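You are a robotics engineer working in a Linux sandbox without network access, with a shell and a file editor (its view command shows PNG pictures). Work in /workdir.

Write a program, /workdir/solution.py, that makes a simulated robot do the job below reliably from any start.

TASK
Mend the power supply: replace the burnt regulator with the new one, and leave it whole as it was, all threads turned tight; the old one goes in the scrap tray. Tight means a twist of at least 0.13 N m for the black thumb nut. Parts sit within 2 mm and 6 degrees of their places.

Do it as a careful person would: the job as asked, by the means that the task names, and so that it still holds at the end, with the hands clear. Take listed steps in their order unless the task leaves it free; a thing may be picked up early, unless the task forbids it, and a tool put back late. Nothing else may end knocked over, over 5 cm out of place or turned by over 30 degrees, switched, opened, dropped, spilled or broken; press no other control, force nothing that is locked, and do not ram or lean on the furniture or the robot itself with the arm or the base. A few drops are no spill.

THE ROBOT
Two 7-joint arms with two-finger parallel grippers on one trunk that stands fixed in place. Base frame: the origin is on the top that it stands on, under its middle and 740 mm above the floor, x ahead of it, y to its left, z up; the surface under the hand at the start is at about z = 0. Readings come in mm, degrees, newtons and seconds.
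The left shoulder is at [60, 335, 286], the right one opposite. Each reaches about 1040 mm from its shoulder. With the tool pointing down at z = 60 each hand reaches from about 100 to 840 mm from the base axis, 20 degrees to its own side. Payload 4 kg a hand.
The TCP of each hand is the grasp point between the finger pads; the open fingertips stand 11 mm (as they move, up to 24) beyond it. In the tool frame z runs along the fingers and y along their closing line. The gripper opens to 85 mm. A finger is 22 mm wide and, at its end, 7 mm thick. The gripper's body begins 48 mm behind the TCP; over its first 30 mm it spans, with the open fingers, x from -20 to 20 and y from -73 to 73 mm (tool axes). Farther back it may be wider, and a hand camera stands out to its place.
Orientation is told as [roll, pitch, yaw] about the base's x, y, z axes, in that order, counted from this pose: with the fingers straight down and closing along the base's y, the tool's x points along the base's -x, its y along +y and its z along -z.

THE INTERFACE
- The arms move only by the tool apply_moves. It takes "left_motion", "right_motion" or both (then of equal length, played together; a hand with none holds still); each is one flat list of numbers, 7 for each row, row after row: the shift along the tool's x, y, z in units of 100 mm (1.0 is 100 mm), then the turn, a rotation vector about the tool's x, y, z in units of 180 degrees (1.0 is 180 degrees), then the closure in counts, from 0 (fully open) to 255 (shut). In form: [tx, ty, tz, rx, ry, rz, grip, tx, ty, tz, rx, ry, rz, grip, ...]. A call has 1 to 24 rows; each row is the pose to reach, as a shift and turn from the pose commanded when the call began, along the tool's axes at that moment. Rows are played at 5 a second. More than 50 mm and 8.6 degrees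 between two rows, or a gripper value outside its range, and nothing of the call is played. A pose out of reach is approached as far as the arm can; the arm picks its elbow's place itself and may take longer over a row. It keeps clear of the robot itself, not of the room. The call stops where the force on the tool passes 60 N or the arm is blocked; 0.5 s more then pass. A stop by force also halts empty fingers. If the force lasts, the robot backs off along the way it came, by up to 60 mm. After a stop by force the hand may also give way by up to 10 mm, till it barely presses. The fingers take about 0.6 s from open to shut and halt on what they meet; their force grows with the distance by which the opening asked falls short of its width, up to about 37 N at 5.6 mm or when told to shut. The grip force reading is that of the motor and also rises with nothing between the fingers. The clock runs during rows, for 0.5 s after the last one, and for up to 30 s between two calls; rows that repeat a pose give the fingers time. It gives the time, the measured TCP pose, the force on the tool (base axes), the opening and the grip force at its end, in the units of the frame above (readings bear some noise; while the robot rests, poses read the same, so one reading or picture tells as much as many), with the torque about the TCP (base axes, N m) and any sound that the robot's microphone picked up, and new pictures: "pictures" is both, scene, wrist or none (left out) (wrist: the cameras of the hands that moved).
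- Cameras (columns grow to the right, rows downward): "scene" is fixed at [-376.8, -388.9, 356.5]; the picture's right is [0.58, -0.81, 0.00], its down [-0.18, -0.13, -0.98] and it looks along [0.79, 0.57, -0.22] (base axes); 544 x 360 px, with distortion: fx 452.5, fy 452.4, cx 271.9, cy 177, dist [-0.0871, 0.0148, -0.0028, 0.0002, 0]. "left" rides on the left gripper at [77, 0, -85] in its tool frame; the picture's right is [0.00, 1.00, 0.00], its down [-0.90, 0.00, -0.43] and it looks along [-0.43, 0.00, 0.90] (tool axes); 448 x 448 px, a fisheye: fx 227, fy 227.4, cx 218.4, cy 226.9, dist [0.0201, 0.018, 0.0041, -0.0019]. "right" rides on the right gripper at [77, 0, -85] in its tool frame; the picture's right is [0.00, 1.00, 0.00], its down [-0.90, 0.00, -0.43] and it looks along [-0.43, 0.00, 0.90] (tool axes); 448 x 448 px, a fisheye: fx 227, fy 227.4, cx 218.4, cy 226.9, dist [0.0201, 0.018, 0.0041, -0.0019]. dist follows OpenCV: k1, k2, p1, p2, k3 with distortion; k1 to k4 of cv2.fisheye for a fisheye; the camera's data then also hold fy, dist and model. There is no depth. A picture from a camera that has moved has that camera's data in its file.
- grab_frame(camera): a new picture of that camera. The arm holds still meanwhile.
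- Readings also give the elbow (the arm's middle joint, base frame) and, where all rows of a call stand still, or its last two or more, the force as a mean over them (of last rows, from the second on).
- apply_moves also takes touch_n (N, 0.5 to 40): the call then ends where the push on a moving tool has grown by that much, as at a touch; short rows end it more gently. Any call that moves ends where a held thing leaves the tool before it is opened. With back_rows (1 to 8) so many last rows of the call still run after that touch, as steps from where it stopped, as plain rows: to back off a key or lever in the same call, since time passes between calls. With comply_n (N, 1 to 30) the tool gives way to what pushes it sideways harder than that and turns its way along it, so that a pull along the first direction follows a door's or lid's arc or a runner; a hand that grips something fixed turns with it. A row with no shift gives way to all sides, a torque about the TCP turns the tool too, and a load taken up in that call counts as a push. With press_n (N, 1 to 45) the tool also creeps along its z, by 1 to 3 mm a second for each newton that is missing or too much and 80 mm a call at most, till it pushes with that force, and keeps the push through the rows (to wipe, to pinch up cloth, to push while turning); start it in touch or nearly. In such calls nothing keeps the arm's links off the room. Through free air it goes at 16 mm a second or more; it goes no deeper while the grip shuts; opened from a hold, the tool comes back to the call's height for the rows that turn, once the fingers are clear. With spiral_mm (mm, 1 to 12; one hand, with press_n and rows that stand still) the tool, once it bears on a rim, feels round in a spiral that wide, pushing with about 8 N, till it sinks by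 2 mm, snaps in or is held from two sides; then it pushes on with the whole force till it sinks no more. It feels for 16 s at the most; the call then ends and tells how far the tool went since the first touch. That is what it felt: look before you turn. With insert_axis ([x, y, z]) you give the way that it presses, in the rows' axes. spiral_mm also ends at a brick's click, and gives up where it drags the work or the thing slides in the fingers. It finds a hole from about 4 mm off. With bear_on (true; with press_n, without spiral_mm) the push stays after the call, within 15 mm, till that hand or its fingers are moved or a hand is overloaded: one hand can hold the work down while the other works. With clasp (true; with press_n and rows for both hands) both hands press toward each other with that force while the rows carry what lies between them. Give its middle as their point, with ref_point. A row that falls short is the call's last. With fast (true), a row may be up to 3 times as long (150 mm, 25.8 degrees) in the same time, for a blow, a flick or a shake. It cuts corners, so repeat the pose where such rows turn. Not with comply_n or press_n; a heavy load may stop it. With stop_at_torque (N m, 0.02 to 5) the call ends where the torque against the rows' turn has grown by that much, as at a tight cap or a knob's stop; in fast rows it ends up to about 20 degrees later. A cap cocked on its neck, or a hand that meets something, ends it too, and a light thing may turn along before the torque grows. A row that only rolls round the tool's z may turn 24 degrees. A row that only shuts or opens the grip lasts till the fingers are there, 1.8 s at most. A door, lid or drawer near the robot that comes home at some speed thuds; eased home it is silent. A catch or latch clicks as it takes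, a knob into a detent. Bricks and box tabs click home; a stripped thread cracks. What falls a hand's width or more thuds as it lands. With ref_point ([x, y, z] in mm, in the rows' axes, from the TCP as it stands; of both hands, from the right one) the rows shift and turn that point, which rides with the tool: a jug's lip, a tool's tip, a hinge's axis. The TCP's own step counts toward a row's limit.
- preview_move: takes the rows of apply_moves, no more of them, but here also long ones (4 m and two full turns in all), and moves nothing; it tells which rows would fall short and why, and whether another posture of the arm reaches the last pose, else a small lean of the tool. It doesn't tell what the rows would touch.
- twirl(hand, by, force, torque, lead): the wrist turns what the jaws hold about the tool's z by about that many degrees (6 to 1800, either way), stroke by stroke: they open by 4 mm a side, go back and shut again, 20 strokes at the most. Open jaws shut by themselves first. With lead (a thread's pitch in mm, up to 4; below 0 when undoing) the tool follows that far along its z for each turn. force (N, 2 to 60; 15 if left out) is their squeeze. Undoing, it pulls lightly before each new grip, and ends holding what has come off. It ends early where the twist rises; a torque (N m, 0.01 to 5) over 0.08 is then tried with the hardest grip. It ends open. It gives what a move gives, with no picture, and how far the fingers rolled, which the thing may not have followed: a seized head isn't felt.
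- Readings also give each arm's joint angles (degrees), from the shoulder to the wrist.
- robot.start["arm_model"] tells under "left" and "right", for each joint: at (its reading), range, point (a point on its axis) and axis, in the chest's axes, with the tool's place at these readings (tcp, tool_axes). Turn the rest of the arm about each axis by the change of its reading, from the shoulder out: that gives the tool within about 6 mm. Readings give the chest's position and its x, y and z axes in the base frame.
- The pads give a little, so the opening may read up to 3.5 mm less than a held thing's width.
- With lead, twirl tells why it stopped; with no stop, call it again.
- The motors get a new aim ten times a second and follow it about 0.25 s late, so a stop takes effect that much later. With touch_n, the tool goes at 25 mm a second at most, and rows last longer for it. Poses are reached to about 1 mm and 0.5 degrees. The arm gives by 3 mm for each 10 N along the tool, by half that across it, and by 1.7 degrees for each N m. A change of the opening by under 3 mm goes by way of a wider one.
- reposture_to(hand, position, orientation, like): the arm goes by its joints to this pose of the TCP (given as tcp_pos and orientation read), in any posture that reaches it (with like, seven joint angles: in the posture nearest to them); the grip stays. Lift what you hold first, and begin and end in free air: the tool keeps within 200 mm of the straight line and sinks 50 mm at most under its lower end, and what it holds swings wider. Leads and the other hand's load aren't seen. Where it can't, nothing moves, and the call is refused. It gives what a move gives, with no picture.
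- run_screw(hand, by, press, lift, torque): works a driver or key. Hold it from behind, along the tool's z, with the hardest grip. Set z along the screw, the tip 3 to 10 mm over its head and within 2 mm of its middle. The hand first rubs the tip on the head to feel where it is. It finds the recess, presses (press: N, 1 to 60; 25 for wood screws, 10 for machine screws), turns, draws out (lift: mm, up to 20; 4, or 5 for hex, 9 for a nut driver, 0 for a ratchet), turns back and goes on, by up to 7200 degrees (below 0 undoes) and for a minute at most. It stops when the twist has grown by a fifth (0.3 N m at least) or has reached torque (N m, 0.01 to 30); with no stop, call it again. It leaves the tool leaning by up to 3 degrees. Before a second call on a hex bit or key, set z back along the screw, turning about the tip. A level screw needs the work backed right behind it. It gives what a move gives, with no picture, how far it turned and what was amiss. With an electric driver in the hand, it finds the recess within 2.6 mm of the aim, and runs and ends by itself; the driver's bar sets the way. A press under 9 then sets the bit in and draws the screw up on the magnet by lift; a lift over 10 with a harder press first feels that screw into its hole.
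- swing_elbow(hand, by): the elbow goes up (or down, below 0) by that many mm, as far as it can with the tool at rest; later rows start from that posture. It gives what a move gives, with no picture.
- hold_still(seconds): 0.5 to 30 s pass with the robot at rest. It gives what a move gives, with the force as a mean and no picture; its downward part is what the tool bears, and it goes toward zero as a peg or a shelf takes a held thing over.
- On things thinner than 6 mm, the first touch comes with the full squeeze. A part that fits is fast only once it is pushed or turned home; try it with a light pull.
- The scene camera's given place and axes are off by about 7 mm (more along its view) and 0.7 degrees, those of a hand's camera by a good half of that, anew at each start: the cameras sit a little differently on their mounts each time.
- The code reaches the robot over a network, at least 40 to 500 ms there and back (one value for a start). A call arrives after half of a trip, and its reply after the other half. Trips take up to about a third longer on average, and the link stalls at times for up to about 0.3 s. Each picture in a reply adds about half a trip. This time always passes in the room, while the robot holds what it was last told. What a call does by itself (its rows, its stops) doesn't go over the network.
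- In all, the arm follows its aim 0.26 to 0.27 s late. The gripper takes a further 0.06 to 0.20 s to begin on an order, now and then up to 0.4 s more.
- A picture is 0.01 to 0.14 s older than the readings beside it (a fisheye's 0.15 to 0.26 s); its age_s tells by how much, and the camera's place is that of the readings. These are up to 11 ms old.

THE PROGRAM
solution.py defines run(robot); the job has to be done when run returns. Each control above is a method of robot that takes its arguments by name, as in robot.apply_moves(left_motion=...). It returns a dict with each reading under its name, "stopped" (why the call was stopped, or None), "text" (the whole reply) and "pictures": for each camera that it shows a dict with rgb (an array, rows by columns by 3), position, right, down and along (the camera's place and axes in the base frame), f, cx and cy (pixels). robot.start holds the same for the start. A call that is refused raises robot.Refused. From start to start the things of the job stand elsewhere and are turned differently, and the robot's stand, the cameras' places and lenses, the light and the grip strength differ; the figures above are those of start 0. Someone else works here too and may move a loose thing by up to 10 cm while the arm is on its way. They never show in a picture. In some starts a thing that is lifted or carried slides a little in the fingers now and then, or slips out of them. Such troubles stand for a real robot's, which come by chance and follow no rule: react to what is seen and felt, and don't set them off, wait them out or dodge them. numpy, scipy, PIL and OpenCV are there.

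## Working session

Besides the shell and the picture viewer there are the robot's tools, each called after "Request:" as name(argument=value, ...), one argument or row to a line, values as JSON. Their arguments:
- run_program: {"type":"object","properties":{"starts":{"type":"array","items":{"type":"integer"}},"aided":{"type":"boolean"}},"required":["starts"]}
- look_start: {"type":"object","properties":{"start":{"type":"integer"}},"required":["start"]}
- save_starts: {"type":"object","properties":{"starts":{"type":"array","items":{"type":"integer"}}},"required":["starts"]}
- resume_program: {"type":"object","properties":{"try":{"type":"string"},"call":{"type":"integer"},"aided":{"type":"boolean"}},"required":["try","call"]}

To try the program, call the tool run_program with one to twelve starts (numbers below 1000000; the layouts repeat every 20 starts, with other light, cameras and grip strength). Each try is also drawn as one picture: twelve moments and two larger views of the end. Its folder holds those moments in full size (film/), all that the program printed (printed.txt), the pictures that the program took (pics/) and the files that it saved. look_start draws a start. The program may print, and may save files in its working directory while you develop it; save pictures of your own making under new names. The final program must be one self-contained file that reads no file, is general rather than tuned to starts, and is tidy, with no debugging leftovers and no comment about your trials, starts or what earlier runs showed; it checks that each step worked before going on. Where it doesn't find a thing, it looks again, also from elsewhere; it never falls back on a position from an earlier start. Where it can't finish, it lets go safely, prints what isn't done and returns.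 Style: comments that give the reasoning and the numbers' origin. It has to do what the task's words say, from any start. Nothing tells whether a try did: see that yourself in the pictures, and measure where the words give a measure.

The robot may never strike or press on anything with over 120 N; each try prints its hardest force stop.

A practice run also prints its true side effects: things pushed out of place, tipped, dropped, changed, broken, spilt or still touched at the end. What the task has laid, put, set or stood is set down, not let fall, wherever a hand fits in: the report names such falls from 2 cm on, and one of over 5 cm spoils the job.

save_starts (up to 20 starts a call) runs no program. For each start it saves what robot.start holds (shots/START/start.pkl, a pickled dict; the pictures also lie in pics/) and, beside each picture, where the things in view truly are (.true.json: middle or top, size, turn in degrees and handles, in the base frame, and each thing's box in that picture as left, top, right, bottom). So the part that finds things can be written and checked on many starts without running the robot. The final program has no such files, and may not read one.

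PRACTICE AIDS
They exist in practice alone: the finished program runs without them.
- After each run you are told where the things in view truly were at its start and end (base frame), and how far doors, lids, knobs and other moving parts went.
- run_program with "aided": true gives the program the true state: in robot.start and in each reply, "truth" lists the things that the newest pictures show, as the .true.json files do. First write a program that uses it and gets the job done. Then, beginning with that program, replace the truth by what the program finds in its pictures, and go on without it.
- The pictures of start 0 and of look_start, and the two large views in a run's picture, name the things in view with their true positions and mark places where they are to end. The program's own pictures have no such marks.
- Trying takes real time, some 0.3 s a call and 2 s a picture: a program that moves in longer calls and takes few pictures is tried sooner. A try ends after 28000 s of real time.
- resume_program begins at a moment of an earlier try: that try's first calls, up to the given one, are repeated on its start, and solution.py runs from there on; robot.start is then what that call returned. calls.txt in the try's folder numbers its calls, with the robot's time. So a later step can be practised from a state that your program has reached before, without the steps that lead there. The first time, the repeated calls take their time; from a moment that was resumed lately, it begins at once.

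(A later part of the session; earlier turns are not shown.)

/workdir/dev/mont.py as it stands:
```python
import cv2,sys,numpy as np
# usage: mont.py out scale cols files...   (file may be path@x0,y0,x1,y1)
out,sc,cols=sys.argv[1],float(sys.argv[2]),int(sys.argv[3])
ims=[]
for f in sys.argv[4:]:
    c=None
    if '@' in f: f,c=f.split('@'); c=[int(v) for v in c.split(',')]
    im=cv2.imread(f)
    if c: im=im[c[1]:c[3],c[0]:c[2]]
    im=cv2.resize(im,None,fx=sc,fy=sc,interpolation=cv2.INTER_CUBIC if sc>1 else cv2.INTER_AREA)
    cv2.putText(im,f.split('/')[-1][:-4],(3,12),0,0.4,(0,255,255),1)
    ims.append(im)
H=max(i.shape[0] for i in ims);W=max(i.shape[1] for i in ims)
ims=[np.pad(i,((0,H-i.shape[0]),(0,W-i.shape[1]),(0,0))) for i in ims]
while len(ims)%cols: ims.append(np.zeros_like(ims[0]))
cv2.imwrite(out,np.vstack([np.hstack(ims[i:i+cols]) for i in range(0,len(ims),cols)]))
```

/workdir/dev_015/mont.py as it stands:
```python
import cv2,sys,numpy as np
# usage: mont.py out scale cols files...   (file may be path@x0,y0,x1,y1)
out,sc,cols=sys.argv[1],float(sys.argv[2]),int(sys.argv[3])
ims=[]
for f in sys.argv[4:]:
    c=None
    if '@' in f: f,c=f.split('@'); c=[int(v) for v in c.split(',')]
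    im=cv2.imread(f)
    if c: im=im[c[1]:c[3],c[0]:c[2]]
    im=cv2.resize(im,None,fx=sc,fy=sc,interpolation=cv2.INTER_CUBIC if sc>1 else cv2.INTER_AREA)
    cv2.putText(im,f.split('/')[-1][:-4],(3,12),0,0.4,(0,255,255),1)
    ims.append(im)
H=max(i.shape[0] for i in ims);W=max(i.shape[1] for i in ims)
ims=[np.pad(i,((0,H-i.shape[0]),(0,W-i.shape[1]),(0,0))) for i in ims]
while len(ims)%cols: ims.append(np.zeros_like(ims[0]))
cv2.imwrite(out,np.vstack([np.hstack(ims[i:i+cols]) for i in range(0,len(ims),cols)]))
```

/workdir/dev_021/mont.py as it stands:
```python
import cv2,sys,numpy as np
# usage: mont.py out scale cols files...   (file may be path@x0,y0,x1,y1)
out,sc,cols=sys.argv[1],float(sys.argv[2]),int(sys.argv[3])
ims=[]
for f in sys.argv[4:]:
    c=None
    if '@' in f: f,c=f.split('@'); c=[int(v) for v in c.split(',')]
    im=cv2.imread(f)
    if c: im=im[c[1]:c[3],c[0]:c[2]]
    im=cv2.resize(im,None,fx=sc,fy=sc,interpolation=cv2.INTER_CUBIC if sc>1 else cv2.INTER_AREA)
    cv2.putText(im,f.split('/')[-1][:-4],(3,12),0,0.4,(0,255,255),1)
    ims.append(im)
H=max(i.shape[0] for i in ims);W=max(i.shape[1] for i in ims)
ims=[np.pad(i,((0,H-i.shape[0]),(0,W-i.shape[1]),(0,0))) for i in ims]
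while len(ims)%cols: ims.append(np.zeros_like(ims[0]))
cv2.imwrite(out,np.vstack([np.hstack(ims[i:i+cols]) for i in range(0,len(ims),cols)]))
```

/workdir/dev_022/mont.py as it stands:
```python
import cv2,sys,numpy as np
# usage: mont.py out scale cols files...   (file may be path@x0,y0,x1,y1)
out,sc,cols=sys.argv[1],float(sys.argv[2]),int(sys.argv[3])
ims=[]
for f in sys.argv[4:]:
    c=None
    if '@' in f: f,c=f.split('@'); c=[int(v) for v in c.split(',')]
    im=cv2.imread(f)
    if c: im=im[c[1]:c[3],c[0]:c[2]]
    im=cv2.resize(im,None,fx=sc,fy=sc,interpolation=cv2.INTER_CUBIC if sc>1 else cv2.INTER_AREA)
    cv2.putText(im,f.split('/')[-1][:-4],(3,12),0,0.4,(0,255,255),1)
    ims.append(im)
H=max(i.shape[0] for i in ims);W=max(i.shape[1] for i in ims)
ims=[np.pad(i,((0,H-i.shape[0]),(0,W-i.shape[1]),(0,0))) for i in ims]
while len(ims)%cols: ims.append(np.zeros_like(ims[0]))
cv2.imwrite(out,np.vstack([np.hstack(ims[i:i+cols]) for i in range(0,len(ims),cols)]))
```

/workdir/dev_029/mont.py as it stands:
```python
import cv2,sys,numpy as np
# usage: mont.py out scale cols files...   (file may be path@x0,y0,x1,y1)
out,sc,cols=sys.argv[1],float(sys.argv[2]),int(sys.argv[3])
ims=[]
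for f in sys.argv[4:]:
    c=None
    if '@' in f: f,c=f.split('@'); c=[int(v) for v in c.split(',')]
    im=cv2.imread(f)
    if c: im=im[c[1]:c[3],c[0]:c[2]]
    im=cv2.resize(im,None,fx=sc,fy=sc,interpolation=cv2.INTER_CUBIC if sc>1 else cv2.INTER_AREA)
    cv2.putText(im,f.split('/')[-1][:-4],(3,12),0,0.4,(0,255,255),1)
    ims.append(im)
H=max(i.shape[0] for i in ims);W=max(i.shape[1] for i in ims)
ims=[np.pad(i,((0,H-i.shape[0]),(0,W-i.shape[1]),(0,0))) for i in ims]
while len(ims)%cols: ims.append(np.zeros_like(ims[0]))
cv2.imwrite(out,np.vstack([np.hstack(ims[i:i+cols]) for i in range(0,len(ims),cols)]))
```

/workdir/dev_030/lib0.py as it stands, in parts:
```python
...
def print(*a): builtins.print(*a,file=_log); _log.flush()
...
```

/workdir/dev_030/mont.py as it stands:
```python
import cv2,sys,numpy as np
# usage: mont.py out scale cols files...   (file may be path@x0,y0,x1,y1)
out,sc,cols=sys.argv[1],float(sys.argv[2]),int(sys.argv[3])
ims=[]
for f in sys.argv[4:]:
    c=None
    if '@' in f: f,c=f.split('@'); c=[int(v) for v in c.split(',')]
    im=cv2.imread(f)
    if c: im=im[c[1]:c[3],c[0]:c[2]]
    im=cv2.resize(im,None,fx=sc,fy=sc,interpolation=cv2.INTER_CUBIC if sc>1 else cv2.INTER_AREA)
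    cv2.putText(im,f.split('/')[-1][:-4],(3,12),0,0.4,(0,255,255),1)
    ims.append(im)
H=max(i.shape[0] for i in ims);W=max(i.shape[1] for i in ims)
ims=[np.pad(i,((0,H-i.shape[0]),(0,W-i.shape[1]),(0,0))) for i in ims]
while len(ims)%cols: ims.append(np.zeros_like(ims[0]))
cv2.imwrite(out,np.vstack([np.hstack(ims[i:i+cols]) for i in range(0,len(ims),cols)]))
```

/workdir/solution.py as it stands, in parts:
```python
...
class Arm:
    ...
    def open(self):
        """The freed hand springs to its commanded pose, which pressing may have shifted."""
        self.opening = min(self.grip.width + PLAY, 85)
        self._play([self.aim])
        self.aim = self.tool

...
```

View /workdir/pics/b.png

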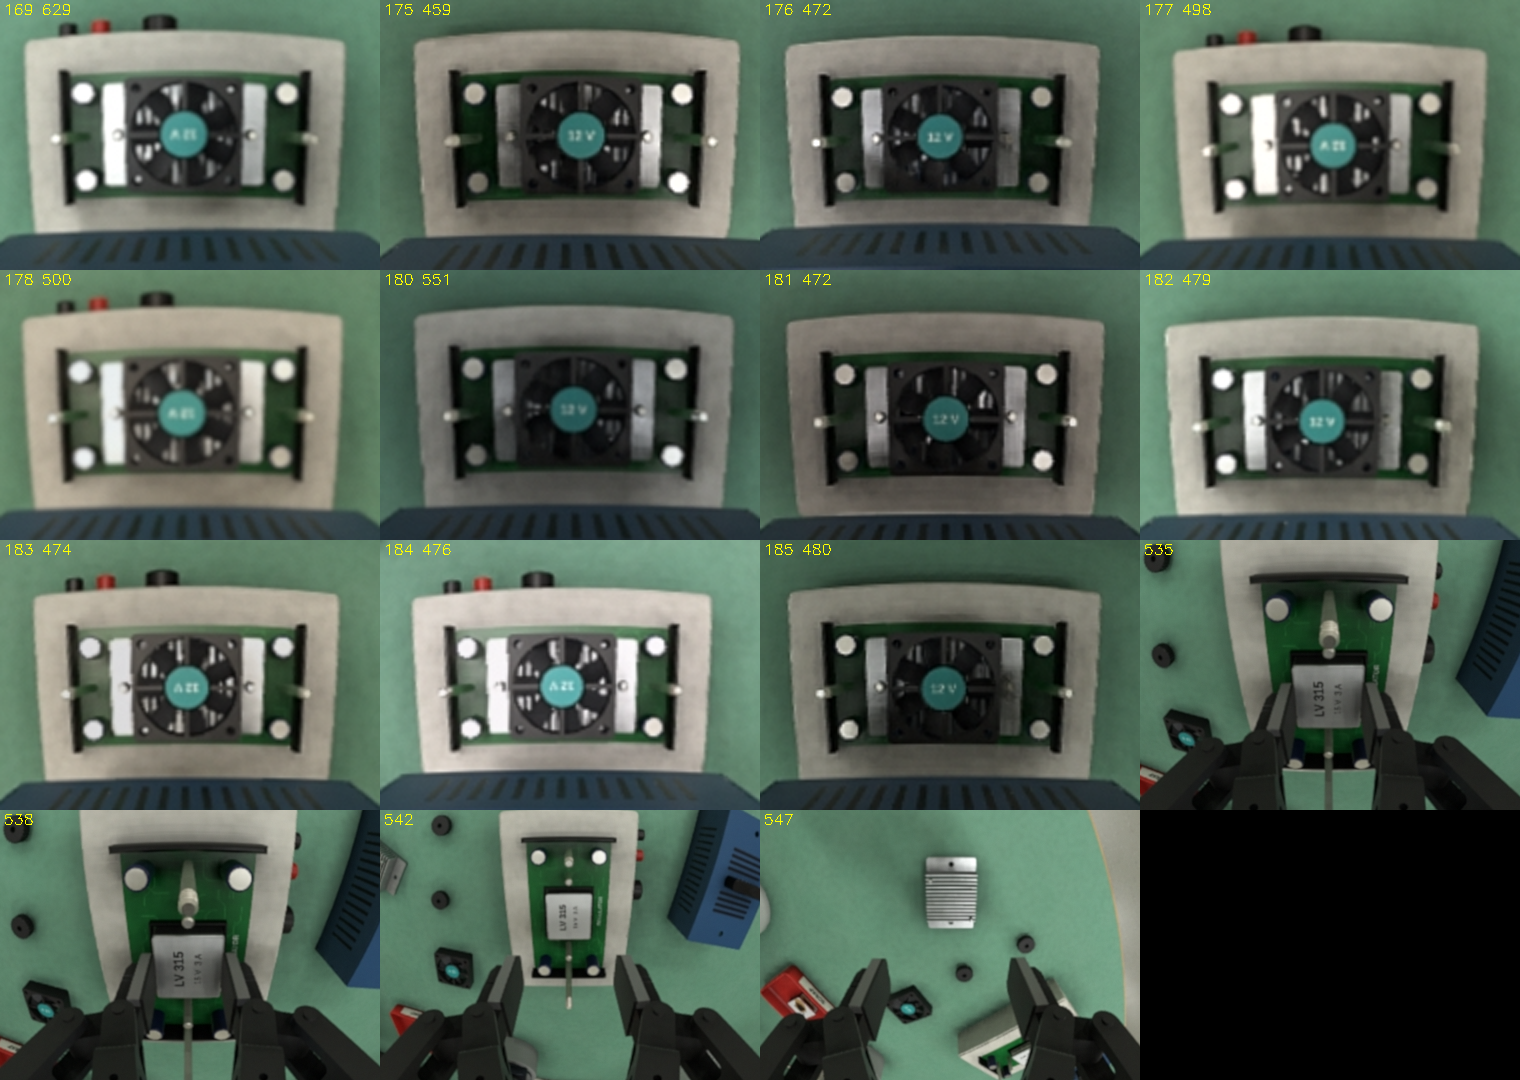

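```bash
cd /workdir/runs; ls 031_start179/pics | grep png | tail -22 | tr '\n' ' '; f=$(ls 031_start179/pics/*_[lr]*.png | tail -18 | head -8 | sed 's/$/@84,50,364,330/'); python3 ../dev/mont.py ../pics/b.png 1.2 4 $f; cd ..; echo; grep -n -i -E "truth|pickle|open\(|debug|trial|earlier|\btry [0-9]|start [0-9]|TODO|print\(" solution.py; python3 -c "import ast;ast.parse(open('solution.py').read());print('parses')"; cmp solution.py solution_031.py && echo unchanged
```

```text
421_right.png 424_right.png 436_right.png 441_right.png 445_right.png 449_right.png 454_right.png 457_right.png 470_right.png 475_right.png 482_right.png 486_right.png 491_right.png 494_right.png 507_right.png 511_right.png 569_right.png 574_right.png 577_right.png 590_right.png 595_right.png 652_right.png 
1219:    def open(self):
1230:            self.open()
1289:                print(f"Trying again: {upset}.")
1638:        arm.open()
1701:            arm.open()
1712:                arm.open()
1718:            arm.open()
1753:            arm.open()
1759:                arm.open()
1883:            arm.open()
1894:        print("Done: the new regulator is in, the supply is closed, and the burnt one is in the scrap tray.")
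1896:        print(f"Stopped: {trouble}. Not done: {'; '.join(name for name, *_ in to_do)}.")
1900:        print(f"The hand is not clear: {trouble}.")
parses
unchanged
```

View /workdir/pics/b.png

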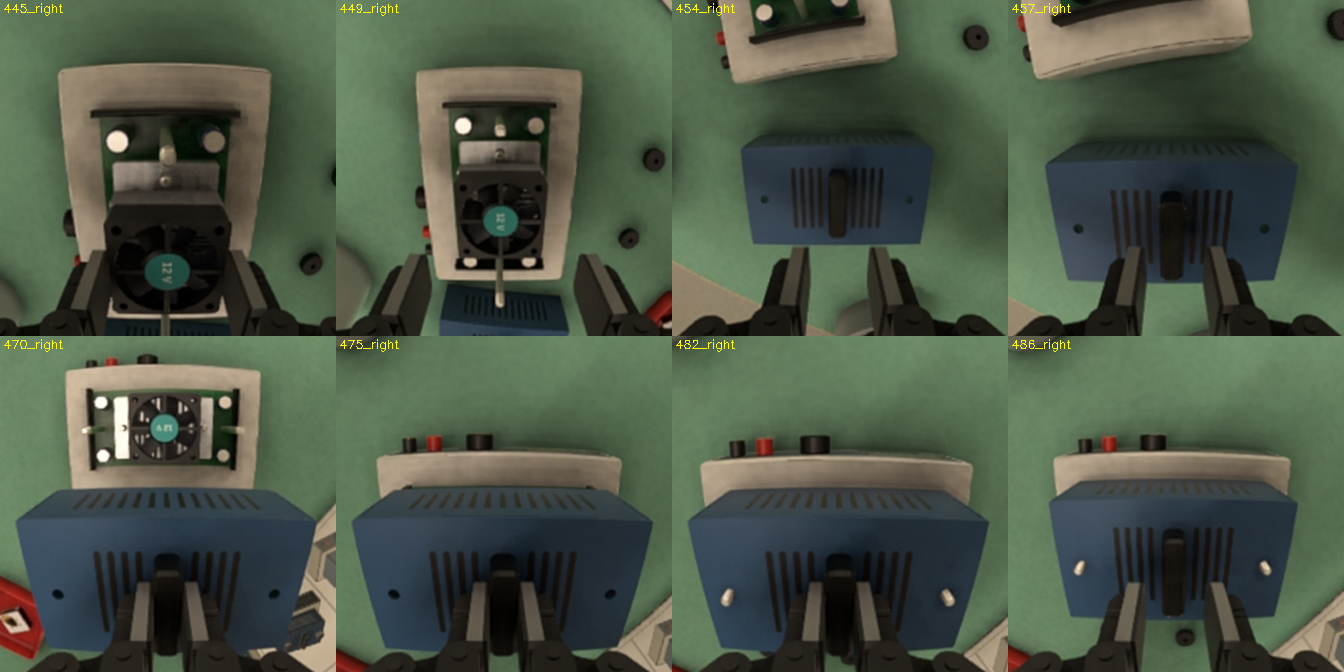

